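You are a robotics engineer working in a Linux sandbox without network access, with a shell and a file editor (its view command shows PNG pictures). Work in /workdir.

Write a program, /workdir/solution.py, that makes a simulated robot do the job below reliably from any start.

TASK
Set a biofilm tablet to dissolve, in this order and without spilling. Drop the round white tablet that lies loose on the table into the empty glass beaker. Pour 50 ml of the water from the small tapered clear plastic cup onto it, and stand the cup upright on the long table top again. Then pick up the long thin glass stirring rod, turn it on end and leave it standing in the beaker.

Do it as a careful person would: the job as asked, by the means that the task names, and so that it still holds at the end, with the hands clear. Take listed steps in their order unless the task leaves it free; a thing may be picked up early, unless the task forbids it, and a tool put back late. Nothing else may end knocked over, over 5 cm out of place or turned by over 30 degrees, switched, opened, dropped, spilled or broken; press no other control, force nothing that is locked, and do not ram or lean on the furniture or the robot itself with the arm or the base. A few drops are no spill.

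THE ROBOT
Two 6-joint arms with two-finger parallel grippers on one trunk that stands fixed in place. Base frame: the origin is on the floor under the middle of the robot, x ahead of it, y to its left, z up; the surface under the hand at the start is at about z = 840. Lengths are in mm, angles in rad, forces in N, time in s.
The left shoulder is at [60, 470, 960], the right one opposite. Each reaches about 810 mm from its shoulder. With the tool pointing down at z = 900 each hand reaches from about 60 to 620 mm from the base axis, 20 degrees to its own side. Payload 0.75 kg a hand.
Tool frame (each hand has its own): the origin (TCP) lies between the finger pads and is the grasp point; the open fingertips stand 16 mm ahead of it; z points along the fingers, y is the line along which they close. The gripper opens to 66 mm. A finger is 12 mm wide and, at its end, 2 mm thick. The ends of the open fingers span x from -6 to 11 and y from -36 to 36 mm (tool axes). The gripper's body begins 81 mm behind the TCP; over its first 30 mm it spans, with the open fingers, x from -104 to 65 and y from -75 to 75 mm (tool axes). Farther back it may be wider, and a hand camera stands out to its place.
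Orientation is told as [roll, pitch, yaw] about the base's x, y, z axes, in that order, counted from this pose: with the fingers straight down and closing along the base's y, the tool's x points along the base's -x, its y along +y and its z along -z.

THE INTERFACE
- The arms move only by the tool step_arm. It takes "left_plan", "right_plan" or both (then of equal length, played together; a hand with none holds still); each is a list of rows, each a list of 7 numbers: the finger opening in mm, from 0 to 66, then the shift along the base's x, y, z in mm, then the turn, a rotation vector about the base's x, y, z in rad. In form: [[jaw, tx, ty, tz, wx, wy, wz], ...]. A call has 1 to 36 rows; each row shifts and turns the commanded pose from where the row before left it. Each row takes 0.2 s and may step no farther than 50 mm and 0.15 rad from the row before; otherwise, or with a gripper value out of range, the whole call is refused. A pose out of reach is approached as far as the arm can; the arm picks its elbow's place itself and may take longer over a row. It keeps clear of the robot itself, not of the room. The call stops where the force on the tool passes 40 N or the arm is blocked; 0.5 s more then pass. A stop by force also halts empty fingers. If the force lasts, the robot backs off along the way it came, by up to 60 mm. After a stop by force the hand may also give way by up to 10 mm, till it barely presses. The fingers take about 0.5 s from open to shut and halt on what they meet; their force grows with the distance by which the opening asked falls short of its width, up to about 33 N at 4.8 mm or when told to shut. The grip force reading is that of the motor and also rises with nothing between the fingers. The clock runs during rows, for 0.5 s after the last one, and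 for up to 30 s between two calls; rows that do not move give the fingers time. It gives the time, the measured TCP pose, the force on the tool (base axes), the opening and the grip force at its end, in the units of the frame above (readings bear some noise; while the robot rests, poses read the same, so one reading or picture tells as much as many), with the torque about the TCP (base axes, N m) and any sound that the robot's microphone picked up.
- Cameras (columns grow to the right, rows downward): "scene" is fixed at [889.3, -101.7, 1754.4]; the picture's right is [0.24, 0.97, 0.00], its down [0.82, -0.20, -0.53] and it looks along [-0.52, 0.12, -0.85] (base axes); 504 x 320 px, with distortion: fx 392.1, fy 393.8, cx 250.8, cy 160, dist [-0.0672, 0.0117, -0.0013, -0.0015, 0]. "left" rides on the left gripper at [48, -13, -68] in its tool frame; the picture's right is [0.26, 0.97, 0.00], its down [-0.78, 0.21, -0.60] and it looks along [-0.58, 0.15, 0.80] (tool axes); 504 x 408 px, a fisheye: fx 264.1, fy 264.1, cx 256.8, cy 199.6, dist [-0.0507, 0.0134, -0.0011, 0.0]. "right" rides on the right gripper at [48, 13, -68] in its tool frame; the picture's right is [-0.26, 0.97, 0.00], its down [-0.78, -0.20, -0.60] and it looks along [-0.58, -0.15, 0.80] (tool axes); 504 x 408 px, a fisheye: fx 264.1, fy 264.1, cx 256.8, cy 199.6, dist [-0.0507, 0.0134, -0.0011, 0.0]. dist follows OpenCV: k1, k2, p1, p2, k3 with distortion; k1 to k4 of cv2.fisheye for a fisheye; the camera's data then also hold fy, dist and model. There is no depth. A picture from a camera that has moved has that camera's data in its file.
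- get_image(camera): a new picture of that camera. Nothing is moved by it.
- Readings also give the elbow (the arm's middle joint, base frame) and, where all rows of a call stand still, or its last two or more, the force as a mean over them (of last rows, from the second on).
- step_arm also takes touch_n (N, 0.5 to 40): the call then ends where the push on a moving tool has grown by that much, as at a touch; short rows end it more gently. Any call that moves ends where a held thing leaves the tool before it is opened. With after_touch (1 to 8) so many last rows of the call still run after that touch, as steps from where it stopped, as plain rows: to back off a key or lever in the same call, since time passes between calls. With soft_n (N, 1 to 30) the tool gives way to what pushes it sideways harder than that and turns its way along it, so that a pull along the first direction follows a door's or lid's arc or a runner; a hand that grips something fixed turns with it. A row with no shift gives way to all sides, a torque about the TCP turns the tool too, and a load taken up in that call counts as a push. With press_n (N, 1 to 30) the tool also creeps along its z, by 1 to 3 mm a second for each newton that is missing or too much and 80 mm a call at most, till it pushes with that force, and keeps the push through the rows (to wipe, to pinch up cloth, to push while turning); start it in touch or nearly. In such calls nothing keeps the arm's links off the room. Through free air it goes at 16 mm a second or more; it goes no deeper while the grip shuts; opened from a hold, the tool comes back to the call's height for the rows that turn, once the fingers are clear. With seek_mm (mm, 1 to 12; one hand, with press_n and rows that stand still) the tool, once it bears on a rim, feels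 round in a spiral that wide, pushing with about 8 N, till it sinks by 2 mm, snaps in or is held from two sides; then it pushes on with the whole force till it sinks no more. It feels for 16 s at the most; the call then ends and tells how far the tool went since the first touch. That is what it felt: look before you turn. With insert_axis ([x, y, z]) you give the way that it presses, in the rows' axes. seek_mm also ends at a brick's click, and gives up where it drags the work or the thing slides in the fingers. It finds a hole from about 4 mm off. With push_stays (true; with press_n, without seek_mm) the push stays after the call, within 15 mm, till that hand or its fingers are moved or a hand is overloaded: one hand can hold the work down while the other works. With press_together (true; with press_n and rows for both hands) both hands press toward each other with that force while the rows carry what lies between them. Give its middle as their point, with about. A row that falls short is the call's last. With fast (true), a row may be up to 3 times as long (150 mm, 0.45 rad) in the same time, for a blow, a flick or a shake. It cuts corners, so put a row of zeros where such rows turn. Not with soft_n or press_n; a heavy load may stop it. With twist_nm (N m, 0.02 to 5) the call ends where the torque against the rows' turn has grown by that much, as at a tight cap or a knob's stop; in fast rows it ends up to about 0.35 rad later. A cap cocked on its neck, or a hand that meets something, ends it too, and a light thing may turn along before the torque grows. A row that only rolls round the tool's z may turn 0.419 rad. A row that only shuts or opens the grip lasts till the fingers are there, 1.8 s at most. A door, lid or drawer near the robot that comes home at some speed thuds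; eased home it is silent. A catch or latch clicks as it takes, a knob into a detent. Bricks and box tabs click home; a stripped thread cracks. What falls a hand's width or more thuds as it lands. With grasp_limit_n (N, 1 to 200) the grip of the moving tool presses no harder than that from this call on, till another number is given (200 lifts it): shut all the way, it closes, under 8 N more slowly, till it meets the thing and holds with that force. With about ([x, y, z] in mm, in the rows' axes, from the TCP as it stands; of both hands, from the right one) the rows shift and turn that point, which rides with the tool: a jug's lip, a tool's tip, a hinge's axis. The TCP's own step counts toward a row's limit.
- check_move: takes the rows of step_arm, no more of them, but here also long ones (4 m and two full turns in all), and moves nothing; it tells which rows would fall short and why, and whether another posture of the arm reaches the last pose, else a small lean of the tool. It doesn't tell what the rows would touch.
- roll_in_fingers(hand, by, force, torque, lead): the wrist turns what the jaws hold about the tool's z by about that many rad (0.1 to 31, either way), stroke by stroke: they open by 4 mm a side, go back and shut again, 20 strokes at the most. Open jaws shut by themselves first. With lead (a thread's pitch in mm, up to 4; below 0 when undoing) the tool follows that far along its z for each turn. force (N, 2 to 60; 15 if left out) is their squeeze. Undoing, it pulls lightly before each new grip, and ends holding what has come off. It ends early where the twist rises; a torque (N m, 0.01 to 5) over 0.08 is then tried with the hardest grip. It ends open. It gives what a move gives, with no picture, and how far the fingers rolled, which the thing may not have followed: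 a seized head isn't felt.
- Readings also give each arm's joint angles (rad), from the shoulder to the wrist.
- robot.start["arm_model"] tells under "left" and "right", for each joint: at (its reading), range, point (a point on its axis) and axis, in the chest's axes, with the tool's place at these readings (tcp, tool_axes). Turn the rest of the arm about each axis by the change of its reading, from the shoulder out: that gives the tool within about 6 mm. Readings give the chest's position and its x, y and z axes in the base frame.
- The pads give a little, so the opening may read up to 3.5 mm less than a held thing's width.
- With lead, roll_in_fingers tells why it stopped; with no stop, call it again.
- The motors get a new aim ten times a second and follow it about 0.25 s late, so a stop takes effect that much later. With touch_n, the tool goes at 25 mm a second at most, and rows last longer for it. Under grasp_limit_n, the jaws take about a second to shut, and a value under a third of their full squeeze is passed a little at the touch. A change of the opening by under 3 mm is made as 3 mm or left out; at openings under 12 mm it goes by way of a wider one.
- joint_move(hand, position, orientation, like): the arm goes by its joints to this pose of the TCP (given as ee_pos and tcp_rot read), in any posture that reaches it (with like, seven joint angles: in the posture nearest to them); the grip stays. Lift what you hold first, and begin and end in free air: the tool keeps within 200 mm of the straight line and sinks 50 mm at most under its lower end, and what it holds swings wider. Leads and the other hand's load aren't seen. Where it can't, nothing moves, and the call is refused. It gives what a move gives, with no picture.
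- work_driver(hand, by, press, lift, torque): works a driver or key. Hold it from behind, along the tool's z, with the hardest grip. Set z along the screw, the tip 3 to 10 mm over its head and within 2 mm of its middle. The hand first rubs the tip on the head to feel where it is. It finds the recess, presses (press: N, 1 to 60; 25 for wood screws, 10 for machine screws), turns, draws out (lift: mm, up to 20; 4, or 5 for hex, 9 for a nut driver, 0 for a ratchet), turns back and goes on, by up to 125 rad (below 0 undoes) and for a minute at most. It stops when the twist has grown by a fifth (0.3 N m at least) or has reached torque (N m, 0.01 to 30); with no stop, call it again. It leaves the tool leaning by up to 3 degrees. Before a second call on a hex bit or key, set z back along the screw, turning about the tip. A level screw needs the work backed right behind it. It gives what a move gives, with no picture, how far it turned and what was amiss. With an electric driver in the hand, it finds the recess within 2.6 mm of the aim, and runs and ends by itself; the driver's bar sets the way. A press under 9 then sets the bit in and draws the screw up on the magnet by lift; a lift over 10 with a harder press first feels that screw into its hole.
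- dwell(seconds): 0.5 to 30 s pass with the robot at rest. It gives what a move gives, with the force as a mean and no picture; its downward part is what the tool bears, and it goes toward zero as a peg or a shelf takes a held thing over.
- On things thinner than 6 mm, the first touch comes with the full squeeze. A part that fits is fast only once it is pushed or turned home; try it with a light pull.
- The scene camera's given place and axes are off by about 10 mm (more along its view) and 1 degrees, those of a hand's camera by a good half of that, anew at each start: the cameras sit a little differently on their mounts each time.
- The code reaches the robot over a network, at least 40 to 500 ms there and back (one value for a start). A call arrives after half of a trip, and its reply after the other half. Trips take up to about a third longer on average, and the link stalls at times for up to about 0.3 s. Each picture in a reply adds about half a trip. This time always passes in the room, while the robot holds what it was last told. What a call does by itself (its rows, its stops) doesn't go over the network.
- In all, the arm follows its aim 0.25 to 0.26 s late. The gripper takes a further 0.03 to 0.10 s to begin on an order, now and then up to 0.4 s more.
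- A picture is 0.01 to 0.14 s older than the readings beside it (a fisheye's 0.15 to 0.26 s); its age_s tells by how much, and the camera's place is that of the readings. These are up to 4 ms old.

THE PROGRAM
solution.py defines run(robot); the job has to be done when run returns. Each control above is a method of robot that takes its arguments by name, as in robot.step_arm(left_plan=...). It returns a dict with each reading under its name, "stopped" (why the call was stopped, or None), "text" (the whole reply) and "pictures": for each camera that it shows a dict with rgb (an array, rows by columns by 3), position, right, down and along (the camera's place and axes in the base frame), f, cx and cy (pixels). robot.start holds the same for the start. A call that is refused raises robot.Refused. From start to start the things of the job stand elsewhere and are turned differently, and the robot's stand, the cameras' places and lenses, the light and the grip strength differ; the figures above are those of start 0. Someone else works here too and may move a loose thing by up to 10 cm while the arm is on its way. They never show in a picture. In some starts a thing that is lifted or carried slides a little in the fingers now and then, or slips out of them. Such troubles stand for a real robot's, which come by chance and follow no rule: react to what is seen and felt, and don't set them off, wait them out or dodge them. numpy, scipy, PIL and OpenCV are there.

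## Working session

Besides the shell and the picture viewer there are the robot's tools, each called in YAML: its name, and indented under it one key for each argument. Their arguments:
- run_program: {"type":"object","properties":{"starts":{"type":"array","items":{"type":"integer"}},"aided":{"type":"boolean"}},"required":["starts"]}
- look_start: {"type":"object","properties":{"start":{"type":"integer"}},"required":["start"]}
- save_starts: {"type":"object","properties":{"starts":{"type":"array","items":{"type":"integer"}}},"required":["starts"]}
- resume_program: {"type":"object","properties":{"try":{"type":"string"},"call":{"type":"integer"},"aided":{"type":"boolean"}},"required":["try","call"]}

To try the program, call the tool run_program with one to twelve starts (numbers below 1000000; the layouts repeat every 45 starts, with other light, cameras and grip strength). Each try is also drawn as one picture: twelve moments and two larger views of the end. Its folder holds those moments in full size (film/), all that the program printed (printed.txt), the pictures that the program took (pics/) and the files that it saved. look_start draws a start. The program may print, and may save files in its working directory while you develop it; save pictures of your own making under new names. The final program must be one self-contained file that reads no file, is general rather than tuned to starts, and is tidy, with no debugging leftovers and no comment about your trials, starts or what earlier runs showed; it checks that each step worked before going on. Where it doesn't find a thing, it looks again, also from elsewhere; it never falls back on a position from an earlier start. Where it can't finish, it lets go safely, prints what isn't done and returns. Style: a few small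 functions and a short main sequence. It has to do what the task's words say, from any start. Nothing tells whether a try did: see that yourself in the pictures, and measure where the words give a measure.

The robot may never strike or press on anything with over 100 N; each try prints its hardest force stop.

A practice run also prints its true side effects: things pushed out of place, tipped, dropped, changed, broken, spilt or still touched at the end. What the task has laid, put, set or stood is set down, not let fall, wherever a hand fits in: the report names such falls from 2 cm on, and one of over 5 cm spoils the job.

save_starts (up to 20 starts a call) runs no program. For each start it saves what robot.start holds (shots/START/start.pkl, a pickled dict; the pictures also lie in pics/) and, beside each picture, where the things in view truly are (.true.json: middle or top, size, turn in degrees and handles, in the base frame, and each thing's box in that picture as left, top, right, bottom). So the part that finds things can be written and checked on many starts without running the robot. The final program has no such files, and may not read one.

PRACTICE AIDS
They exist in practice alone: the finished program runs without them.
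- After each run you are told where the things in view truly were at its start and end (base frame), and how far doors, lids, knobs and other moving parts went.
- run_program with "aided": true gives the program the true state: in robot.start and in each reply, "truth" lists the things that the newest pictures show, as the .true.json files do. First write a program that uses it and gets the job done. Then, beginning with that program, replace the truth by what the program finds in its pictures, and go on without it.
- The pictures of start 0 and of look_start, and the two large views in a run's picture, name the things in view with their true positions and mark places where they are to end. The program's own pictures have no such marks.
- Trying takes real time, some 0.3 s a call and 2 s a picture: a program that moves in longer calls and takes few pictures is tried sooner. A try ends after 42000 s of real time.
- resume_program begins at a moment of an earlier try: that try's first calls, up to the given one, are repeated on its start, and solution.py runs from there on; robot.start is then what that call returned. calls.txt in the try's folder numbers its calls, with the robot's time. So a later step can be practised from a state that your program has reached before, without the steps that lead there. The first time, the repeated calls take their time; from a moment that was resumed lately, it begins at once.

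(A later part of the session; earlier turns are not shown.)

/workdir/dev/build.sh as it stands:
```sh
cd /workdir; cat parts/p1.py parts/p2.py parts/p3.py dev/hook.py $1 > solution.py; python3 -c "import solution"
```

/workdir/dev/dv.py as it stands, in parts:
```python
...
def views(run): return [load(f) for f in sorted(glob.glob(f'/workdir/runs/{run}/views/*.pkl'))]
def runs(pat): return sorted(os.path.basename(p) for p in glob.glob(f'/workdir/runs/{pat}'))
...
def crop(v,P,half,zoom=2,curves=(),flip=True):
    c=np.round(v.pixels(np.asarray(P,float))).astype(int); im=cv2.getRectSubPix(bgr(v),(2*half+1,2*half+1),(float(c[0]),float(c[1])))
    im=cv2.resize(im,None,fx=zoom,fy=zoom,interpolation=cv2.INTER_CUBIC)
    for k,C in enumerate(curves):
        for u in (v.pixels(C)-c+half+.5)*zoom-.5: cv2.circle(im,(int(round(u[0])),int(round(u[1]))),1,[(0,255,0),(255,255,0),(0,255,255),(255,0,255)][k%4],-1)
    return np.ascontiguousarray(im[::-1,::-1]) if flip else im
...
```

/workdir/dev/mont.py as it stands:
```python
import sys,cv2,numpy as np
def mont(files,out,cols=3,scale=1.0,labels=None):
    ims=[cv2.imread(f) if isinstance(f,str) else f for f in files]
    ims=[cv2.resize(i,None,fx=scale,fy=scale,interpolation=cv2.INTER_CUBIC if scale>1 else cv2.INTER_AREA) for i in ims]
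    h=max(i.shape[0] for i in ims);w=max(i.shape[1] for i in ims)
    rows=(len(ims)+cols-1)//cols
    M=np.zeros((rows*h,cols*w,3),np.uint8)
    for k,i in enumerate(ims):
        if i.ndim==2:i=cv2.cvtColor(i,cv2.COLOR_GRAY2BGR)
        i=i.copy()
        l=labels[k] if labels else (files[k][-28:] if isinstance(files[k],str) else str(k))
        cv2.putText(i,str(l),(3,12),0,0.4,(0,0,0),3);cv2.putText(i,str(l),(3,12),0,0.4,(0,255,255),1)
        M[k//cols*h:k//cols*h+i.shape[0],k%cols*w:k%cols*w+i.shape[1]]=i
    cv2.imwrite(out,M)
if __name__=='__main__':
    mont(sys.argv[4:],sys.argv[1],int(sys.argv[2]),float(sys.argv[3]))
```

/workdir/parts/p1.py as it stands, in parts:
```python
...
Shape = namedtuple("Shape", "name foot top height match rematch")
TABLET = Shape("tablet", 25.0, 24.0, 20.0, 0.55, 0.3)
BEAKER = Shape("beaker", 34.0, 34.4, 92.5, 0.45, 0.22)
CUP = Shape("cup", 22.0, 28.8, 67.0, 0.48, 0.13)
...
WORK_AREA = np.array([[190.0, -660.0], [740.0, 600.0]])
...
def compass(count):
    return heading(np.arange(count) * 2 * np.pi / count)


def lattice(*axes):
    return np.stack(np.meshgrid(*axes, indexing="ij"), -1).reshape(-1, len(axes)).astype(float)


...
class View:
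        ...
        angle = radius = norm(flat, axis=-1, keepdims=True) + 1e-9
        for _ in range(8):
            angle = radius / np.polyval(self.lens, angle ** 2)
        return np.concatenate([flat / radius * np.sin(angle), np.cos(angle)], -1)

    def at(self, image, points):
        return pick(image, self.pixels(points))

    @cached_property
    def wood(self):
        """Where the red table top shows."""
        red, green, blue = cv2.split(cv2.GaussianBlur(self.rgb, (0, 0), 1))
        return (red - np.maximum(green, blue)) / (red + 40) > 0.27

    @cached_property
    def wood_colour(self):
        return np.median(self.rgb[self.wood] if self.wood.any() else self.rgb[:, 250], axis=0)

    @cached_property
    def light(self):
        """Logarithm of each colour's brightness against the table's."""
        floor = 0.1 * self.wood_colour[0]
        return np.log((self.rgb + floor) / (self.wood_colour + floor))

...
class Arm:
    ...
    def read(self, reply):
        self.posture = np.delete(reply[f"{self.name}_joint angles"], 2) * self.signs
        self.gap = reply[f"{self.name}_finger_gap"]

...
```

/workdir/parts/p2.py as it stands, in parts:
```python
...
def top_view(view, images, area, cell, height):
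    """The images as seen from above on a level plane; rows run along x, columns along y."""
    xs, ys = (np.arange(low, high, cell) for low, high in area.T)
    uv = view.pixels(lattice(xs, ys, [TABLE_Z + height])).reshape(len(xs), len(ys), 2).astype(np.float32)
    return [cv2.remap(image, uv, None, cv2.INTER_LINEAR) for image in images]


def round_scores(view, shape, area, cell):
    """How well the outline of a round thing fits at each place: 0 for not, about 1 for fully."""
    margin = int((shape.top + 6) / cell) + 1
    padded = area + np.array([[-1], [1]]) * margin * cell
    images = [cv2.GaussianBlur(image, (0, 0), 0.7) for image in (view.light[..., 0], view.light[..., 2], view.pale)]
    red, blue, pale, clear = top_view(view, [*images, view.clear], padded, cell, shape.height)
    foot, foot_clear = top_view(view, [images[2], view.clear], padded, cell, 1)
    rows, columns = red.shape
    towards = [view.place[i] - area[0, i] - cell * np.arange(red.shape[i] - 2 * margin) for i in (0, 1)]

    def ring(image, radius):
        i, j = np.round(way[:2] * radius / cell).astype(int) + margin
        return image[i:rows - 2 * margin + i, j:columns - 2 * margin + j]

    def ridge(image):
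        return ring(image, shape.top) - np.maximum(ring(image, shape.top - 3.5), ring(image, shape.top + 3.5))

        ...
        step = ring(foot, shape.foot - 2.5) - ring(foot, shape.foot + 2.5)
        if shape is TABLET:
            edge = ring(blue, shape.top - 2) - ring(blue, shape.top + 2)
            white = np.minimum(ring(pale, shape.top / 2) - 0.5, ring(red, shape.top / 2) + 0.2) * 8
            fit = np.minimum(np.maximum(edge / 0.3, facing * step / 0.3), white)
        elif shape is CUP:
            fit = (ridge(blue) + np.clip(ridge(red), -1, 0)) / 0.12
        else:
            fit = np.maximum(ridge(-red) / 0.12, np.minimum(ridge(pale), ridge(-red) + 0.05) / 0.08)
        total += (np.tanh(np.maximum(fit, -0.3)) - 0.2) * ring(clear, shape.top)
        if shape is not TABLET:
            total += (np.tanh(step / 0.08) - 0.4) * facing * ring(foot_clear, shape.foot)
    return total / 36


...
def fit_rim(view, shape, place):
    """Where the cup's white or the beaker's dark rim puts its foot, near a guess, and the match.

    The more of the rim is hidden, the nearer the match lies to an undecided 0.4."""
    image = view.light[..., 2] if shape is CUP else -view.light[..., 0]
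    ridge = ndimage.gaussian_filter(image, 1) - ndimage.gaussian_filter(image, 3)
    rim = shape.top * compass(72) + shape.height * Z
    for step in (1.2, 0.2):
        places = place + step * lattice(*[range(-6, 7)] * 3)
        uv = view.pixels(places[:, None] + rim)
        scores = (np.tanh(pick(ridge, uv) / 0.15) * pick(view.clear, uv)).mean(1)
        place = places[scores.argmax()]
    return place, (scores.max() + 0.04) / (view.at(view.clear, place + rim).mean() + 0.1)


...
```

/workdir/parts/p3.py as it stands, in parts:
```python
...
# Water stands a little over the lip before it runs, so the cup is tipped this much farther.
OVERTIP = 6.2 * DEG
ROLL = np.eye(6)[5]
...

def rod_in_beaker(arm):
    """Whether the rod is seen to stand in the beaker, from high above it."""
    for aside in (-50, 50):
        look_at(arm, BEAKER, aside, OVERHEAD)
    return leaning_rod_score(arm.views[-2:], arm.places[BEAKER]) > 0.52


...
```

```bash
cd /workdir && python3 - <<'EOF'
s=open('parts/p1.py').read()
s=s.replace('''    @cached_property
    def pale(self):''','''    @cached_property
    def dim(self):
        """0 on the table and on all that is as bright in some colour, more on what is dark."""
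        return -np.log((self.rgb.max(2) / self.wood_colour[0] + 0.1) / 1.1)

    @cached_property
    def pale(self):''')
s=s.replace('BEAKER = Shape("beaker", 34.0, 34.4, 92.5, 0.45, 0.22)','BEAKER = Shape("beaker", 34.0, 34.4, 92.5, 0.41, 0.22)')
open('parts/p1.py','w').write(s)
s=open('parts/p2.py').read()
s=s.replace('''    images = [cv2.GaussianBlur(image, (0, 0), 0.7) for image in (view.light[..., 0], view.light[..., 2], view.pale)]
    red, blue, pale, clear = top_view(view, [*images, view.clear], padded, cell, shape.height)
''','''    images = [cv2.GaussianBlur(image, (0, 0), 0.7)
              for image in (view.light[..., 0], view.light[..., 2], view.pale, view.dim)]
    red, blue, pale, dim, clear = top_view(view, [*images, view.clear], padded, cell, shape.height)
''')
s=s.replace("fit = np.maximum(ridge(-red) / 0.12, np.minimum(ridge(pale), ridge(-red) + 0.05) / 0.08)","fit = np.maximum(ridge(dim) / 0.12, np.minimum(ridge(pale), ridge(dim) + 0.05) / 0.08)")
s=s.replace("image = view.light[..., 2] if shape is CUP else -view.light[..., 0]","image = view.light[..., 2] if shape is CUP else view.dim")
open('parts/p2.py','w').write(s)
EOF
cat > dev/mg.py <<'EOF'
import sys; sys.path.insert(0,'/workdir/dev')
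from dv import *
np.set_printoptions(precision=2)
for run in [r for r in runs('0[2345][0-9]_*') if r>='029' and os.path.isdir(f'/workdir/runs/{r}/views') and len(os.listdir(f'/workdir/runs/{r}/views'))>24][int(sys.argv[1])::2]:
    V=views(run)[:80]; line=[run]
    for T in (TABLET,CUP,BEAKER):
        nx=[w for w in V[12:] if T.name in w.d['places']]
        if not nx: continue
        P=nx[0].d['places'][T.name]; tr=[];fa=[]
        for v in V[:12]:
            s=round_scores(v,T,WORK_AREA,1.4); g=lattice(*[np.arange(n) for n in s.shape]).reshape(*s.shape,2)*1.4+WORK_AREA[0]; d=norm(g-P[:2],axis=-1)
            tr.append(s[d<20].max()); fa.append(s[d>35].max())
        line.append('%s %.2f/%.2f'%(T.name,max(tr),max(fa)))
    for v in V:
        if v.tag[0]=='bring':
            P=v.d['places']['beaker']; line.append('[%.2f %.2f]'%(fit_rim(v,BEAKER,P)[1],max(fit_rim(v,BEAKER,P+50*w)[1] for w in compass(4))))
    print(*line,flush=True)
EOF
(OMP_NUM_THREADS=1 python3 dev/mg.py 0 >/tmp/a0 & OMP_NUM_THREADS=1 python3 dev/mg.py 1 >/tmp/a1; wait); sort /tmp/a0 /tmp/a1
```

```text
029_start13 tablet 0.78/0.24 cup 0.92/0.28 beaker 0.66/0.24 [0.38 0.27]
029_start2 tablet 0.79/0.23 cup 0.99/0.33 beaker 0.70/0.27 [0.50 0.14]
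029_start25 tablet 0.79/0.21 cup 0.85/0.23 beaker 0.76/0.25 [0.56 0.14] [0.66 0.20]
029_start27 tablet 0.79/0.26 cup 0.91/0.25 beaker 0.82/0.24 [0.42 0.19] [0.61 0.24]
029_start42 tablet 0.78/0.16 cup 0.64/0.28 beaker 0.78/0.27 [0.54 0.13]
029_start43 tablet 0.79/0.20 cup 1.00/0.28 beaker 0.84/0.26 [0.58 0.16]
029_start6 tablet 0.71/0.24 cup 0.75/0.28 beaker 0.60/0.28 [0.51 0.12] [0.65 0.28] [0.66 0.40]
029_start9 tablet 0.78/0.14 cup 0.92/0.24 beaker 0.68/0.19 [0.54 0.17] [0.55 0.19]
030_start13 tablet 0.78/0.24 cup 0.95/0.28 beaker 0.65/0.26 [0.39 0.28]
030_start2 tablet 0.79/0.24 cup 0.99/0.33 beaker 0.71/0.28 [0.49 0.14] [0.58 0.40] [0.69 0.46] [0.66 0.40]
030_start27 tablet 0.79/0.26 cup 0.83/0.21 beaker 0.82/0.24 [0.43 0.17] [0.61 0.20] [0.50 0.40]
030_start9 tablet 0.78/0.14 cup 0.92/0.23 beaker 0.75/0.18 [0.55 0.17] [0.56 0.23] [0.57 0.23]
033_start13 tablet 0.78/0.24 cup 0.93/0.28 beaker 0.62/0.24 [0.41 0.23] [0.56 0.26] [0.38 0.46]
033_start25 tablet 0.79/0.21 cup 0.83/0.24 beaker 0.76/0.25 [0.55 0.14] [0.62 0.23] [0.53 0.20]
033_start42 tablet 0.78/0.15 cup 0.74/0.28 beaker 0.77/0.28 [0.56 0.12] [0.59 0.17] [0.39 0.40]
033_start43 tablet 0.79/0.21 cup 0.95/0.28 beaker 0.86/0.26 [0.58 0.18] [0.69 0.25] [0.69 0.40]
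034_start56 tablet 0.79/0.19 cup 0.81/0.29 beaker 0.81/0.30 [0.47 0.16] [0.63 0.21] [0.59 0.40]
034_start60 tablet 0.76/0.23 cup 1.02/0.28 beaker 0.85/0.24 [0.59 0.16] [0.50 0.17] [0.40 0.40]
034_start64 tablet 0.79/0.31 cup 0.99/0.27 beaker 0.76/0.28 [0.58 0.18] [0.63 0.26] [0.75 0.40]
034_start75 tablet 0.79/0.20 cup 0.95/0.28 beaker 0.58/0.26 [0.48 0.22] [0.55 0.28]
034_start77 tablet 0.78/0.22 cup 0.69/0.27 beaker 0.73/0.25 [0.45 0.17] [0.60 0.21] [0.55 0.40]
034_start80 tablet 0.78/0.17 cup 1.02/0.29 beaker 0.78/0.26 [0.57 0.18] [0.62 0.24] [0.69 0.21]
046_start107 tablet 0.78/0.26 cup 1.01/0.28 beaker 0.77/0.20 [0.56 0.20] [0.59 0.33] [0.71 0.40]
046_start112 tablet 0.79/0.25 cup 0.66/0.25 beaker 0.56/0.26 [0.51 0.18] [0.61 0.27] [0.66 0.40]
046_start118 tablet 0.79/0.19 cup 1.02/0.25 beaker 0.79/0.30 [0.56 0.16] [0.65 0.26] [0.40 0.40]
046_start120 tablet 0.79/0.19 cup 1.00/0.28 beaker 0.64/0.26 [0.50 0.23] [0.52 0.34] [0.40 0.45]
046_start139 tablet 0.79/0.33 cup 0.87/0.19 beaker 0.62/0.22 [0.42 0.17] [0.49 0.19] [0.67 0.40]
046_start142 tablet 0.78/0.20 cup 0.96/0.28 beaker 0.64/0.23 [0.46 0.15] [0.52 0.17] [0.40 0.46]
```

```bash
cd /workdir && for f in runs/0[2-4]*/log.txt; do python3 - "$f" <<'EOF'
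import sys,re
f=sys.argv[1]; out=[]
for l in open(f):
    m=re.match(r'\s*([\d.]+) find (\d+) (\w+) \[(.*?)\] ([-\d.]+) \[(.*?)\] (\w+)',l)
    if m:
        d=[float(x) for x in m[6].split()]; 
        if (d[0]**2+d[1]**2)**.5>25 and float(m[5])>(0.7 if m[3]=='rod' else 0.45): out.append(f"t{m[1]} {m[3]} {(d[0]**2+d[1]**2)**.5:.0f} {m[7]}")
    elif 'grip' in l and 'tcp' in l: out.append('g%.0f'%float(l.split()[3]))
if any(o[0]=='t' for o in out): print(f.split('/')[1],' | '.join(out)[:260])
EOF
done; ls runs/046_start142; head -20 runs/046_start142/calls.txt
```

```text
025_start5 g49 | t114.9 beaker 66 locate | g54 | g6
026_start24 g48 | g54 | g0 | t358.8 rod 93 close_in | g6
026_start28 g49 | g54 | t254.6 beaker 27 locate | g6
027_start0 t111.2 tablet 69 close_in | g49 | g53 | g6
027_start44 g48 | g48 | g53 | t346.8 cup 27 locate | g54 | g6 | g6
027_start6 t102.6 tablet 81 close_in | g49 | g48 | g49
029_start27 g49 | g54 | g53 | t585.5 rod 25 close_in | t623.8 rod 27 close_in | t825.5 rod 25 close_in | t904.0 rod 25 close_in
029_start6 g49 | g53 | g53 | g0 | t444.9 rod 59 close_in | g6
033_start25 g0 | t146.2 tablet 65 locate | g49 | g54 | g6
033_start43 t128.2 tablet 74 close_in | g49 | g53 | g6
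046_start142 g48 | g53 | g0 | t328.8 rod 95 close_in | g6
calls.txt
film
film.png
log.txt
pics
printed.txt
solution.py
views
1 5.8 s step_arm
2 6.6 s joint_move
3 11.4 s step_arm
4 12.2 s joint_move
5 14.4 s step_arm
6 14.4 s get_image
7 19.8 s step_arm
8 19.9 s get_image
9 23.9 s step_arm
10 24.0 s get_image
11 29.2 s step_arm
12 29.3 s get_image
13 33.0 s step_arm
14 33.1 s get_image
15 40.0 s step_arm
16 40.1 s get_image
17 45.4 s step_arm
18 46.2 s joint_move
19 48.4 s step_arm
20 48.5 s get_image
```

View /workdir/runs/046_start120/film.png

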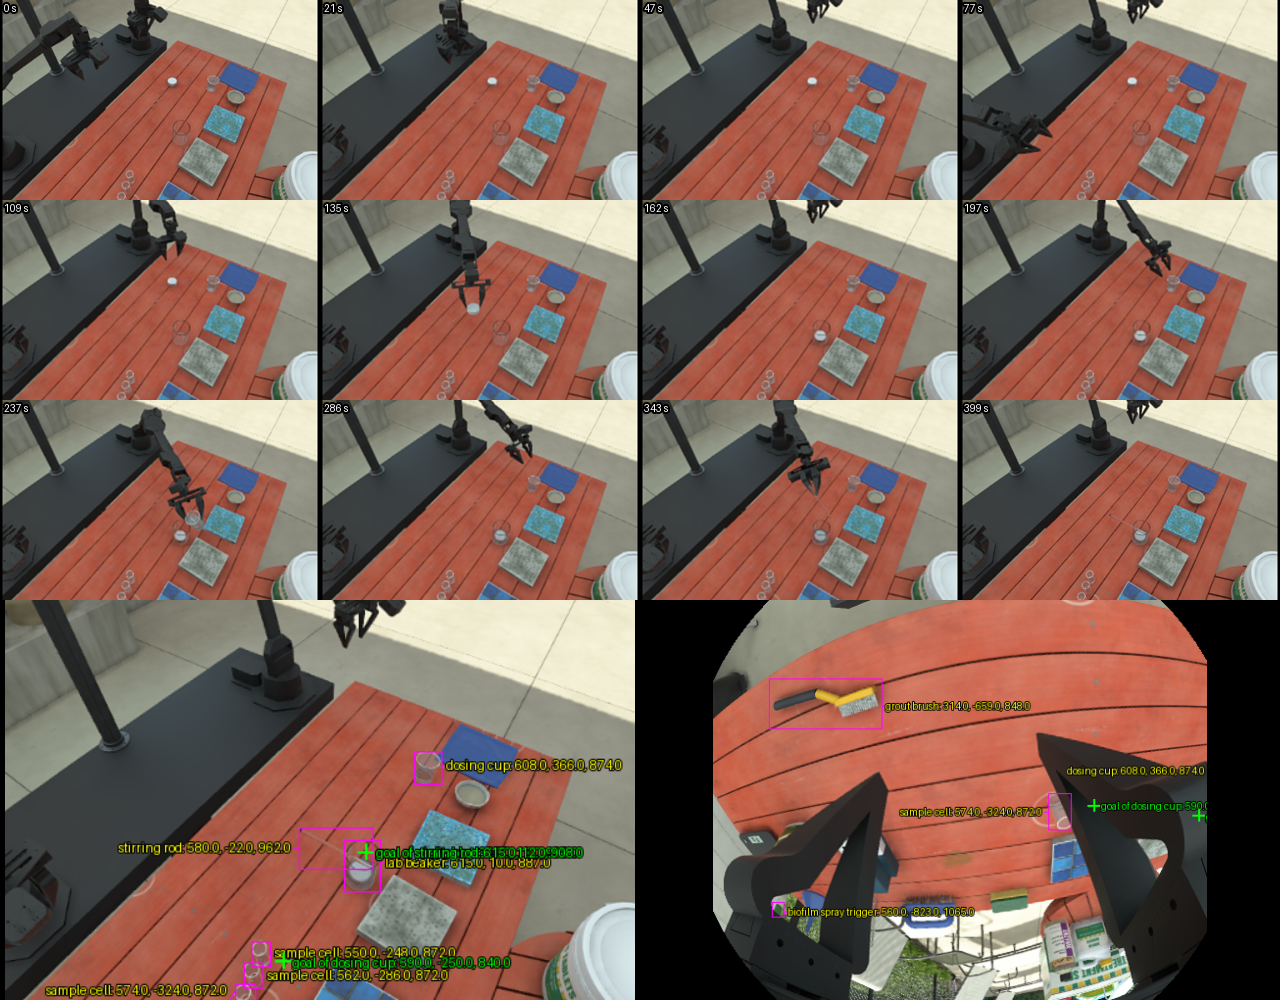

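```bash
cd /workdir && sed -i 's/^OVERTIP = 6.2 \* DEG/OVERTIP = 6.0 * DEG/' parts/p3.py && sh dev/build.sh dev/none.py
```

```text
(no output)
```

run_program:
  starts: [100,102,108,111,113,116]

```text
start 100: the program ran to its end; ended at 369 s after 146 calls; force stops 0; side effects: none; picture: runs/047_start100/film.png
truly, at the start (base frame, mm): pool tablet middle [330.0, -186.0, 850.0], turned 154.0 degrees; lab beaker middle [619.0, -251.0, 887.0], turned 95.0 degrees; dosing cup middle [443.0, 76.0, 874.0], turned -29.0 degrees; patio table top [590.0, -300.0, 840.0], turned -90.0 degrees; stirring rod middle [449.0, -326.0, 843.0], turned -138.0 degrees; cleaning cloth middle [703.0, 483.0, 843.0], its own corners [[610.0, 580.0, 843.0], [604.0, 396.0, 843.0], [790.0, 389.0, 843.0], [795.0, 573.0, 843.0]], 100% lying open; sample cell middle [550.0, -532.0, 872.0], turned -90.0 degrees
truly, at the end (base frame, mm): lab beaker middle [619.0, -251.0, 887.0], turned 95.0 degrees; dosing cup middle [445.0, 79.0, 874.0], turned -29.0 degrees; patio table top [590.0, -300.0, 840.0], turned -90.0 degrees; stirring rod middle [581.0, -275.0, 958.0], turned -145.0 degrees; sample cell middle [550.0, -532.0, 872.0], turned -90.0 degrees; sample cell middle [562.0, -570.0, 872.0], turned -90.0 degrees; grout brush middle [314.0, -709.0, 848.0], turned -90.0 degrees; sample cell middle [574.0, -608.0, 872.0], turned -90.0 degrees
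truly, parts that move: power key slides from 0 (shut) to 2 (open) mm: -0 at the start, -0 to -0 on the way, -0 at the end
Poured 48 ml.
Done.

start 102: the program ran to its end; ended at 393 s after 140 calls; force stops 0; side effects: none; picture: runs/047_start102/film.png
truly, at the start (base frame, mm): pool tablet middle [303.0, -57.0, 850.0], turned -74.0 degrees; lab beaker middle [542.0, -81.0, 887.0], turned -109.0 degrees; dosing cup middle [416.0, -10.0, 874.0], turned 122.0 degrees; patio table top [590.0, -250.0, 840.0], turned -90.0 degrees; stirring rod middle [549.0, -304.0, 843.0], turned -112.0 degrees
truly, at the end (base frame, mm): lab beaker middle [542.0, -81.0, 887.0], turned -109.0 degrees; dosing cup middle [415.0, -11.0, 874.0], turned 122.0 degrees; patio table top [590.0, -250.0, 840.0], turned -90.0 degrees; stirring rod middle [510.0, -45.0, 961.0], turned 126.0 degrees; sample cell middle [550.0, -460.0, 872.0], turned -90.0 degrees; grout brush middle [314.0, -659.0, 848.0], turned -90.0 degrees; sample cell middle [562.0, -498.0, 872.0], turned -90.0 degrees; sample cell middle [574.0, -536.0, 872.0], turned -90.0 degrees; biofilm spray trigger middle [560.0, -823.0, 1065.0], turned to -0.0 degrees (shut 0.0, open 20.0)
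truly, parts that move: biofilm spray trigger turns from 0 (shut) to 20 (open) degrees: -0 at the start, -0 to -0 on the way, -0 at the end
Poured 53 ml.
Done.

start 108: the program ran to its end; ended at 1357 s after 501 calls; force stops 0; side effects: none; picture: runs/047_start108/film.png
truly, at the start (base frame, mm): pool tablet middle [299.0, 107.0, 850.0], turned 28.0 degrees; lab beaker middle [455.0, -112.0, 887.0], turned 135.0 degrees; dosing cup middle [382.0, 16.0, 874.0], turned -171.0 degrees; patio table top [590.0, -300.0, 840.0], turned -90.0 degrees; stirring rod middle [519.0, -314.0, 843.0], turned -177.0 degrees; sample cell middle [550.0, -493.0, 872.0], turned -90.0 degrees; cleaning cloth middle [703.0, 483.0, 843.0], its own corners [[610.0, 580.0, 843.0], [605.0, 396.0, 843.0], [790.0, 389.0, 843.0], [796.0, 573.0, 843.0]], 100% lying open; sample cell middle [562.0, -531.0, 872.0], turned -90.0 degrees
truly, at the end (base frame, mm): lab beaker middle [453.0, -113.0, 887.0], turned 136.0 degrees; dosing cup middle [382.0, 15.0, 874.0], turned -171.0 degrees; patio table top [590.0, -300.0, 840.0], turned -90.0 degrees; stirring rod middle [426.0, -90.0, 963.0], turned -178.0 degrees; sample cell middle [550.0, -493.0, 872.0], turned -90.0 degrees; sample cell middle [562.0, -531.0, 872.0], turned -90.0 degrees; grout brush middle [314.0, -709.0, 848.0], turned -90.0 degrees; sample cell middle [574.0, -569.0, 872.0], turned -90.0 degrees
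truly, parts that move: power key slides from 0 (shut) to 2 (open) mm: -0 at the start, -0 to -0 on the way, -0 at the end
Trouble: things are not where they were around the tablet.
Poured 53 ml.
Trouble: the rod is nowhere to be seen.
Trouble: the rod is nowhere to be seen.
Trouble: the rod is nowhere to be seen.
Trouble: the rod is nowhere to be seen.
Trouble: the rod is nowhere to be seen.
Trouble: the rod is nowhere to be seen.
Trouble: the rod is nowhere to be seen.
Trouble: the rod is nowhere to be seen.
Trouble: the rod is nowhere to be seen.
Not done: stand the rod in the beaker.

start 111: the program ran to its end; ended at 428 s after 158 calls; force stops 0; side effects: none; picture: runs/047_start111/film.png
truly, at the start (base frame, mm): pool tablet middle [331.0, 66.0, 850.0], turned 27.0 degrees; lab beaker middle [513.0, 7.0, 887.0], turned -157.0 degrees; dosing cup middle [607.0, 112.0, 874.0], turned -57.0 degrees; patio table top [590.0, -300.0, 840.0], turned -90.0 degrees; stirring rod middle [374.0, -153.0, 843.0], turned 13.0 degrees; sample cell middle [550.0, -290.0, 872.0], turned -90.0 degrees; sample cell middle [562.0, -328.0, 872.0], turned -90.0 degrees; sample cell middle [574.0, -366.0, 872.0], turned -90.0 degrees
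truly, at the end (base frame, mm): lab beaker middle [513.0, 6.0, 887.0], turned -157.0 degrees; dosing cup middle [606.0, 112.0, 874.0], turned -57.0 degrees; patio table top [590.0, -300.0, 840.0], turned -90.0 degrees; stirring rod middle [492.0, -31.0, 956.0], turned 58.0 degrees; sample cell middle [574.0, -366.0, 872.0], turned -90.0 degrees; sample cell middle [562.0, -328.0, 872.0], turned -90.0 degrees; sample cell middle [550.0, -290.0, 872.0], turned -90.0 degrees; grout brush middle [314.0, -709.0, 848.0], turned -90.0 degrees; power key middle [560.0, -732.0, 878.0], slid to -0.0 (shut 0.0, open 2.0)
truly, parts that move: power key slides from 0 (shut) to 2 (open) mm: -0 at the start, -0 to -0 on the way, -0 at the end
Trouble: things are not where they were around the tablet.
Poured 53 ml.
Done.

start 113: the program ran to its end; ended at 404 s after 143 calls; force stops 0; side effects: none; picture: runs/047_start113/film.png
truly, at the start (base frame, mm): pool tablet middle [464.0, 182.0, 850.0], turned 146.0 degrees; lab beaker middle [528.0, 36.0, 887.0], turned 160.0 degrees; dosing cup middle [568.0, 235.0, 874.0], turned 126.0 degrees; patio table top [590.0, -300.0, 840.0], turned -90.0 degrees; stirring rod middle [347.0, -112.0, 843.0], turned 51.0 degrees; sample cell middle [550.0, -265.0, 872.0], turned -90.0 degrees; sample cell middle [562.0, -303.0, 872.0], turned -90.0 degrees
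truly, at the end (base frame, mm): lab beaker middle [528.0, 36.0, 887.0], turned 160.0 degrees; dosing cup middle [568.0, 235.0, 874.0], turned 126.0 degrees; patio table top [590.0, -300.0, 840.0], turned -90.0 degrees; stirring rod middle [482.0, 17.0, 962.0], turned 25.0 degrees; sample cell middle [574.0, -341.0, 872.0], turned -90.0 degrees; sample cell middle [562.0, -303.0, 872.0], turned -90.0 degrees; grout brush middle [314.0, -709.0, 848.0], turned -90.0 degrees; sample cell middle [550.0, -265.0, 872.0], turned -90.0 degrees; power key middle [560.0, -732.0, 878.0], slid to -0.0 (shut 0.0, open 2.0)
truly, parts that move: power key slides from 0 (shut) to 2 (open) mm: -0 at the start, -0 to -0 on the way, -0 at the end
Poured 51 ml.
Done.

start 116: the program ran to its end; ended at 530 s after 202 calls; force stops 0; side effects: none; picture: runs/047_start116/film.png
truly, at the start (base frame, mm): pool tablet middle [342.0, -135.0, 850.0], turned 158.0 degrees; lab beaker middle [453.0, -89.0, 887.0], turned 1.0 degrees; dosing cup middle [581.0, 67.0, 874.0], turned -33.0 degrees; patio table top [590.0, -350.0, 840.0], turned -90.0 degrees; stirring rod middle [515.0, -336.0, 843.0], turned 38.0 degrees
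truly, at the end (base frame, mm): lab beaker middle [453.0, -91.0, 887.0], turned 3.0 degrees; dosing cup middle [580.0, 66.0, 874.0], turned -33.0 degrees; patio table top [590.0, -350.0, 840.0], turned -90.0 degrees; stirring rod middle [425.0, -56.0, 960.0], turned -43.0 degrees; sample cell middle [550.0, -517.0, 872.0], turned -90.0 degrees; sample cell middle [562.0, -555.0, 872.0], turned -90.0 degrees; sample cell middle [574.0, -593.0, 872.0], turned -90.0 degrees; grout brush middle [314.0, -759.0, 848.0], turned -90.0 degrees
Poured 51 ml.
Trouble: the fingers missed the rod.
Trouble: things are not where they were around the rod.
Done.
```

```bash
cd /workdir && awk '$1>280' runs/047_start108/log.txt | head -60 | cut -c1-170; grep -h leaning runs/0[34]*/log.txt | awk '{printf "%s ",$3}'; echo; grep -hE "water_in_cup|tip_cup" runs/047*/log.txt; rm -f v/*.png; python3 - <<'EOF'
import sys; sys.path.insert(0,'/workdir/dev')
from dv import *
V=[v for v in views('047_start108') if 'rod_in_beaker' in v.tag][:4]
ims=[]
for v in V:
    P=v.d['places']['beaker']; im=crop(v,P+110*Z,100,3,[P+92*Z+34*compass(24)]); cv2.putText(im,v.f[-7:],(3,14),0,.5,(0,255,0)); ims.append(im)
cv2.imwrite('v/a.png',np.vstack([np.hstack(ims[:2]),np.hstack(ims[2:])]))
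EOF
```

```text
 281.2 find 37 beaker [ 448.3 -114.9] 0.84 [-0.1 -0.7] locate
 284.6 find 38 cup [375.9  12.6] 1.01 [ 0.1 -2.6] locate
 284.6 choose pour_options right 40.0
 292.3 find 39 cup [375.5   9.7] 0.93 [-0.4 -2.9] close_in
 295.1 find 40 cup [375.9  10.1] 0.69 [0.4 0.4] close_in
 295.1 fit_rim 39 cup [ 1.   1.2 -0.8] 0.82
 295.1 fit_rim 40 cup [ 2.   2.6 -0.8] 0.78
 295.1 water_in_cup 75.5 [(76.2, 0.77), (74.2, 0.97)]
 303.6 grip right 52.9 [6.7 9.2 0.1] tcp [376.2  11.  889.2]
 309.8 find 41 beaker [ 448.7 -113.4] 0.55 [-1.2  0.5] locate
 326.0 fit_rim 42 beaker [ 0.6  1.  -0.4] 0.66
 335.3 tip_cup holds 75.5 keep 25.5 peak 71.0
 369.9 find 43 beaker [ 448.  -114.4] 0.83 [-0.7 -1. ] locate
 373.3 find 44 cup [375.8  12.2] 1.00 [-0.1  2.1] locate
 373.3 choose pour_options right 40.0
 381.2 find 45 cup [375.4  10.7] 0.89 [-0.4 -1.5] close_in
 384.0 find 46 cup [375.   10.6] 0.64 [-0.4 -0.1] close_in
 384.0 fit_rim 45 cup [ 1.8  1.6 -0.8] 0.80
 384.0 fit_rim 46 cup [ 2.6  2.6 -0.8] 0.81
 384.0 water_in_cup 22.9 [(23.3, 0.82), (22.4, 0.9)]
 397.7 find 47 beaker [ 448.1 -114.1] 0.89 [-2.9 -1.8] locate
 397.7 choose rod_options right [[[1.0, 0.1, 0.0], 185, 12.0, 0.0], 12.0, 172.0]
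 405.8 find 48 rod [ 512.  -315.9] 0.87 [ 1.  -0.4] close_in
 405.8 find 48 beaker [ 447.9 -116.8] 0.44 [-0.2 -2.7] <genexpr>
 409.2 find 49 rod [ 513.  -315.9] 0.91 [1.  0.1] close_in
 417.6 grip right 5.8 [-5.3 -5.   5.6] tcp [ 457.  -321.5  854.3]
 425.6 find 50 beaker [ 447.8 -113.3] 0.80 [-0.1  3.5] locate
 442.9 fit_rim 51 beaker [-1.  -0.8 -7. ] 0.71
 478.6 leaning_rod_score 0.33
 478.6 rod_in_beaker False
 560.3 find 59 rod [ 415.3 -330.4] 0.56  survey
 560.3 find 65 rod [ 659.7 -707.7] 0.37  survey
 560.3 find 59 tablet [ 447.  -131.6] 0.18  survey
 560.3 find 65 tablet [ 450.9 -116.3] 0.30  survey
 560.3 TROUBLE the rod is nowhere to be seen
 578.1 leaning_rod_score 0.39
 578.1 rod_in_beaker False
 659.7 find 73 rod [ 414. -277.] 0.46  survey
 659.7 find 79 rod [ 658.2 -707.8] 0.37  survey
 659.7 find 73 tablet [ 447.9 -132.8] 0.19  survey
 659.7 find 79 tablet [ 451.5 -116.6] 0.29  survey
 659.7 TROUBLE the rod is nowhere to be seen
 677.8 leaning_rod_score 0.37
 677.8 rod_in_beaker False
 759.5 find 87 rod [ 413.7 -276.4] 0.48  survey
 759.5 find 93 rod [ 394.4 -677.5] 0.46  survey
 759.5 find 87 tablet [ 447.  -130.5] 0.18  survey
 759.5 find 93 tablet [ 450.6 -115.7] 0.30  survey
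 759.5 TROUBLE the rod is nowhere to be seen
 777.5 leaning_rod_score 0.47
 777.5 rod_in_beaker False
 859.3 find 101 rod [ 414.4 -304.4] 0.52  survey
 859.3 find 107 rod [ 660.6 -705.7] 0.37  survey
 859.3 find 101 tablet [ 447.6 -132.2] 0.21  survey
 859.3 find 107 tablet [ 451.5 -116.3] 0.30  survey
 859.3 TROUBLE the rod is nowhere to be seen
 877.1 leaning_rod_score 0.35
 877.1 rod_in_beaker False
 959.1 find 115 rod [ 413.5 -258.4] 0.53  survey
 959.1 find 121 rod [ 659.2 -705.8] 0.38  survey
0.76 0.76 0.64 0.66 0.79 0.70 0.68 0.78 0.62 0.68 0.26 0.79 0.79 0.71 0.68 0.79 0.75 0.80 0.74 0.80 0.71 0.33 0.39 0.37 0.47 0.35 0.41 0.42 0.33 0.32 0.76 0.69 0.51 0.71 
 172.4 water_in_cup 82.6 [(80.4, 0.64), (83.1, 0.52)]
 212.5 tip_cup holds 82.6 keep 32.6 peak 67.6
 261.2 water_in_cup 34.5 [(34.1, 0.54), (34.9, 0.57)]
 195.5 water_in_cup 76.2 [(76.8, 0.64), (75.1, 0.98)]
 239.1 tip_cup holds 76.2 keep 26.2 peak 70.7
 281.2 water_in_cup 23.4 [(23.8, 0.78), (23.3, 0.9)]
 295.1 water_in_cup 75.5 [(76.2, 0.77), (74.2, 0.97)]
 335.3 tip_cup holds 75.5 keep 25.5 peak 71.0
 384.0 water_in_cup 22.9 [(23.3, 0.82), (22.4, 0.9)]
 226.0 water_in_cup 77.7 [(78.6, 0.67), (77.3, 0.76)]
 267.6 tip_cup holds 77.7 keep 27.7 peak 69.9
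 313.7 water_in_cup 24.7 [(25.0, 0.8), (24.3, 0.81)]
 199.1 water_in_cup 80.8 [(81.7, 0.54), (80.2, 0.82)]
 242.6 tip_cup holds 80.8 keep 30.8 peak 68.5
 288.7 water_in_cup 30.1 [(30.4, 0.83), (30.1, 0.92)]
 178.7 water_in_cup 74.2 [(74.6, 0.59), (74.0, 0.91)]
 207.4    nofix 25 ['bring', 'tip_cup'] 999.0
 216.2 tip_cup holds 74.2 keep 24.2 peak 71.6
 260.3 water_in_cup 22.9 [(23.3, 0.88), (22.6, 0.94)]
```

View /workdir/v/a.png

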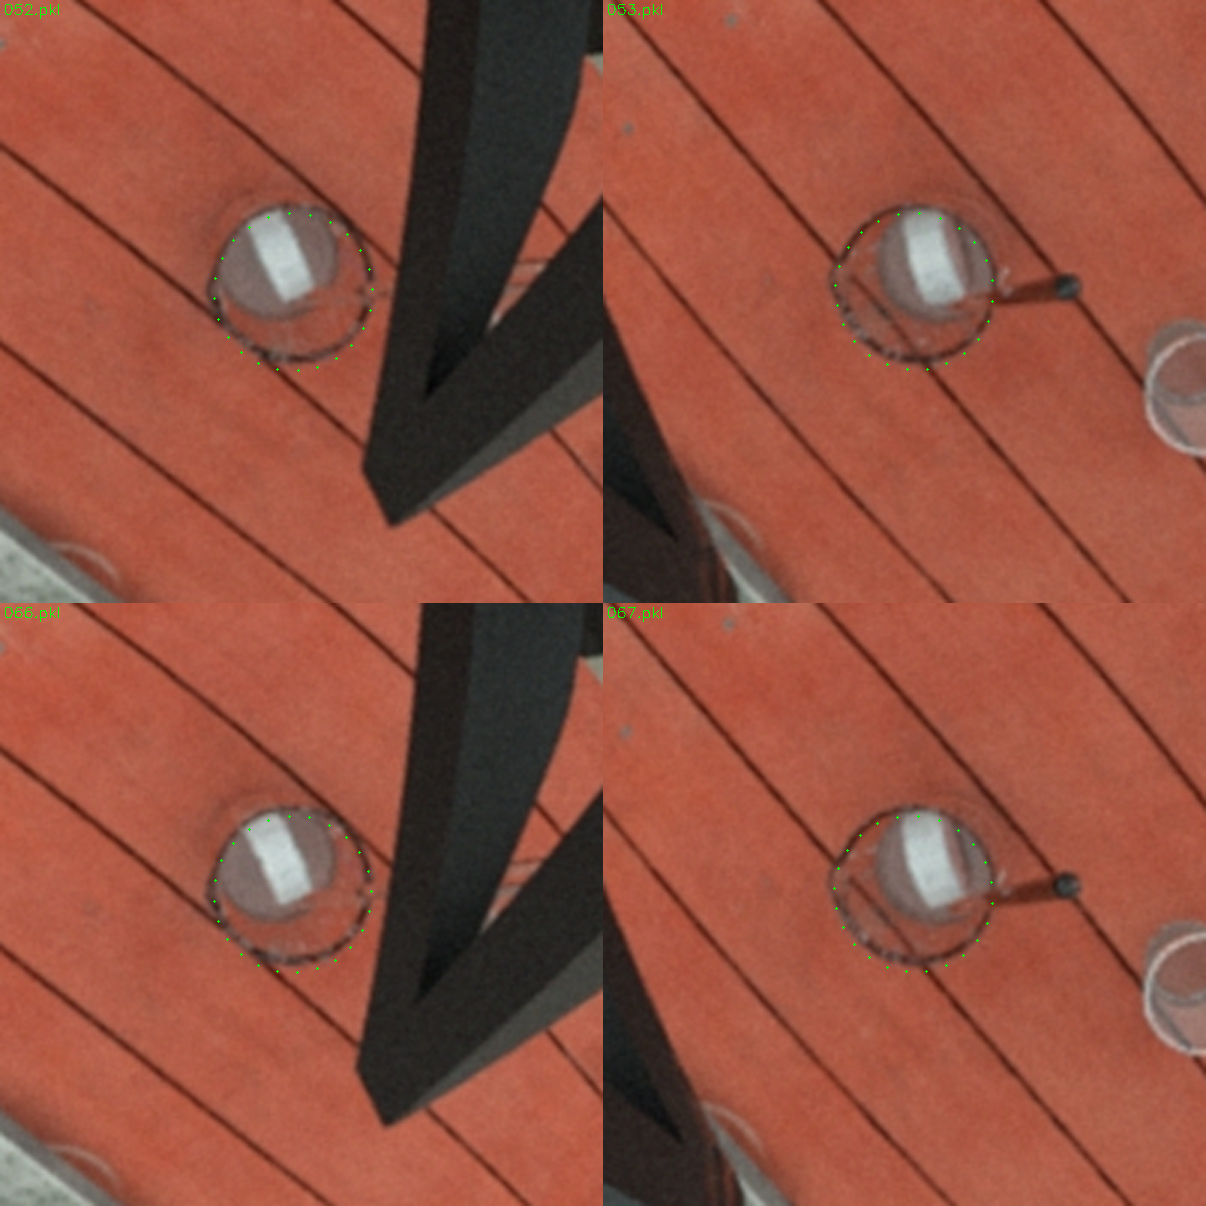

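```bash
cd /workdir && awk '$1>260' runs/047_start116/log.txt | cut -c1-170; echo; awk '$1<281' runs/047_start108/log.txt | cut -c1-170; rm -f v/*.png; python3 - <<'EOF'
import sys; sys.path.insert(0,'/workdir/dev')
from dv import *
V=[v for v in views('047_start116') if 'rod_in_beaker' in v.tag][:4]
ims=[]
for v in V:
    P=v.d['places']['beaker']; im=crop(v,P+110*Z,130,2,[P+92*Z+34*compass(24)]); cv2.putText(im,v.f[-7:],(3,14),0,.5,(0,255,0)); ims.append(im)
cv2.imwrite('v/a.png',np.vstack([np.hstack(ims[:2]),np.hstack(ims[2:])]))
EOF
```

```text
 260.3 find 29 cup [576.4  65.8] 0.65 [ 0.4 -1. ] close_in
 260.3 fit_rim 28 cup [ 0.8  0.4 -0.4] 0.71
 260.3 fit_rim 29 cup [0.6 0.  0. ] 0.59
 260.3 water_in_cup 22.9 [(23.3, 0.88), (22.6, 0.94)]
 273.9 find 30 beaker [452.7 -82.2] 0.71 [0.2 0.7] locate
 273.9 choose rod_options right [[[0.8, 0.6, 0.0], 185, 12.0, 0.0], 12.0, 172.0]
 282.7 find 31 rod [ 511.8 -327.5] 0.92 [ 0.1 -1.8] close_in
 286.0 find 32 rod [ 512.9 -327.3] 0.95 [1.1 0.2] close_in
 294.2 grip right 0.0 [-2.4  2.3 12.4] tcp [ 465.7 -357.1  855.5]
 294.2 TROUBLE the fingers missed the rod
 311.6 find 33 beaker [452.7 -84.2] 0.85 [1.6 4.1] locate
 311.6 choose rod_options right [[[0.8, 0.6, 0.0], 185, 12.0, 0.0], 12.0, 172.0]
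 320.4 find 34 rod [ 481.2 -268.6] 0.60 [-31.6  58.7] close_in
 320.4 TROUBLE things are not where they were around the rod
 340.6 leaning_rod_score 0.51
 340.6 rod_in_beaker False
 421.7 find 42 rod [502.2 155. ] 0.45  survey
 421.7 find 48 rod [ 528.5 -232.7] 0.99  survey
 421.7 find 42 tablet [452.7 -90.8] 0.45  survey
 421.7 find 48 tablet [450.4 -90.5] 0.39  survey
 433.6 find 49 beaker [452.9 -84. ] 0.80 [0.2 0.2] locate
 433.6 choose rod_options right [[[0.8, 0.6, 0.0], 185, 12.0, 0.0], 12.0, 172.0]
 441.5 find 50 rod [ 528.7 -231.3] 0.94 [0.2 1.4] close_in
 441.5 find 50 beaker [451.7 -86.9] 0.45 [-1.2 -2.9] <genexpr>
 444.9 find 51 rod [ 529.5 -230.7] 0.95 [0.8 0.6] close_in
 453.5 grip right 5.9 [-9.8 -4.2  3.1] tcp [ 485.6 -265.1  855.3]
 461.3 find 52 beaker [452.8 -84.1] 0.67 [-0.7  1.3] locate
 472.4    lag 22 [ 48.5  -3.9 104.9  -0.   -1.6 171.6] [ 48.8  -1.9 104.9  11.2  -0.8 160.4]
 483.1 fit_rim 53 beaker [ 0.8 -5.6 -6.4] 0.59
 517.9 leaning_rod_score 0.71
 517.9 rod_in_beaker True

  79.7 find 5 beaker [ 451.3 -110.1] 0.66  survey
  79.7 find 11 beaker [ 447.9 -114.8] 0.80  survey
  79.7 find 5 rod [ 514.5 -306.1] 0.51  survey
  79.7 find 11 rod [ 511.  -315.5] 0.92  survey
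  79.7 find 5 cup [380.1  16.2] 0.68  survey
  79.7 find 11 cup [376.2  10. ] 0.79  survey
  79.7 find 5 tablet [298.9 104.9] 0.78  survey
  79.7 find 11 tablet [295.6  99.9] 0.77  survey
  94.9 find 12 beaker [ 448.1 -113.2] 0.82 [0.2 1.6] locate
  94.9 tablet_in_beaker False
  97.4 find 13 beaker [ 448.3 -112.5] 0.90 [0.2 0.7] locate
 101.5 find 14 tablet [295.8 103.1] 0.79 [0.2 3.2] locate
 101.5 choose tablet_options right [65.0, 0.0, 65.0]
 108.6 find 15 tablet [294.8 104.1] 0.79 [-1.  1.] close_in
 108.6 find 15 cup [375.8  15.2] 0.65 [-0.4  5.2] <genexpr>
 111.4 find 16 tablet [358.8  86.4] 0.55 [ 64.  -17.7] close_in
 111.4 find 16 tablet [283.8  93.1] -0.49 [-11. -11.] close_in
 111.4 TROUBLE things are not where they were around the tablet
 126.4 find 17 beaker [ 448.2 -114.9] 0.87 [-0.1 -2.4] locate
 126.4 tablet_in_beaker False
 203.4 find 23 tablet [363.   89.6] 0.78  survey
 203.4 find 29 tablet [359.4  83.1] 0.77  survey
 212.7 find 30 beaker [ 452.  -112.2] 0.65 [ 0.7 -2.1] locate
 216.6 find 31 tablet [362.6  87.8] 0.79 [-0.4 -1.8] locate
 216.6 choose tablet_options left [45.0, 0.0, 40.0]
 224.6 find 32 tablet [363.6  89.6] 0.53 [1.  1.8] close_in
 224.6 find 32 tablet [363.6  89.6] 0.53 [1.  1.8] close_in
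 224.6 find 32 cup [379.1  18.3] 0.74 [-1.   2.1] <genexpr>
 227.6    nofix 33 ['close_in', 'drop_tablet'] 911.0
 227.6 find 33 tablet [361.8  96.2] 0.72 [-1.8  6.6] close_in
 235.6 grip left 47.9 [ 0.  -2.6  4. ] tcp [355.7 100.8 856.8]
 243.0 find 34 beaker [ 452.2 -112.3] 0.74 [ 0.2 -0.1] locate
 249.6 fit_rim 35 beaker [-0.2 -0.8  0.4] 0.61
 270.0 find 36 beaker [ 448.4 -114.2] 0.80 [0.2 0.7] locate
 270.0 tablet_in_beaker True
```

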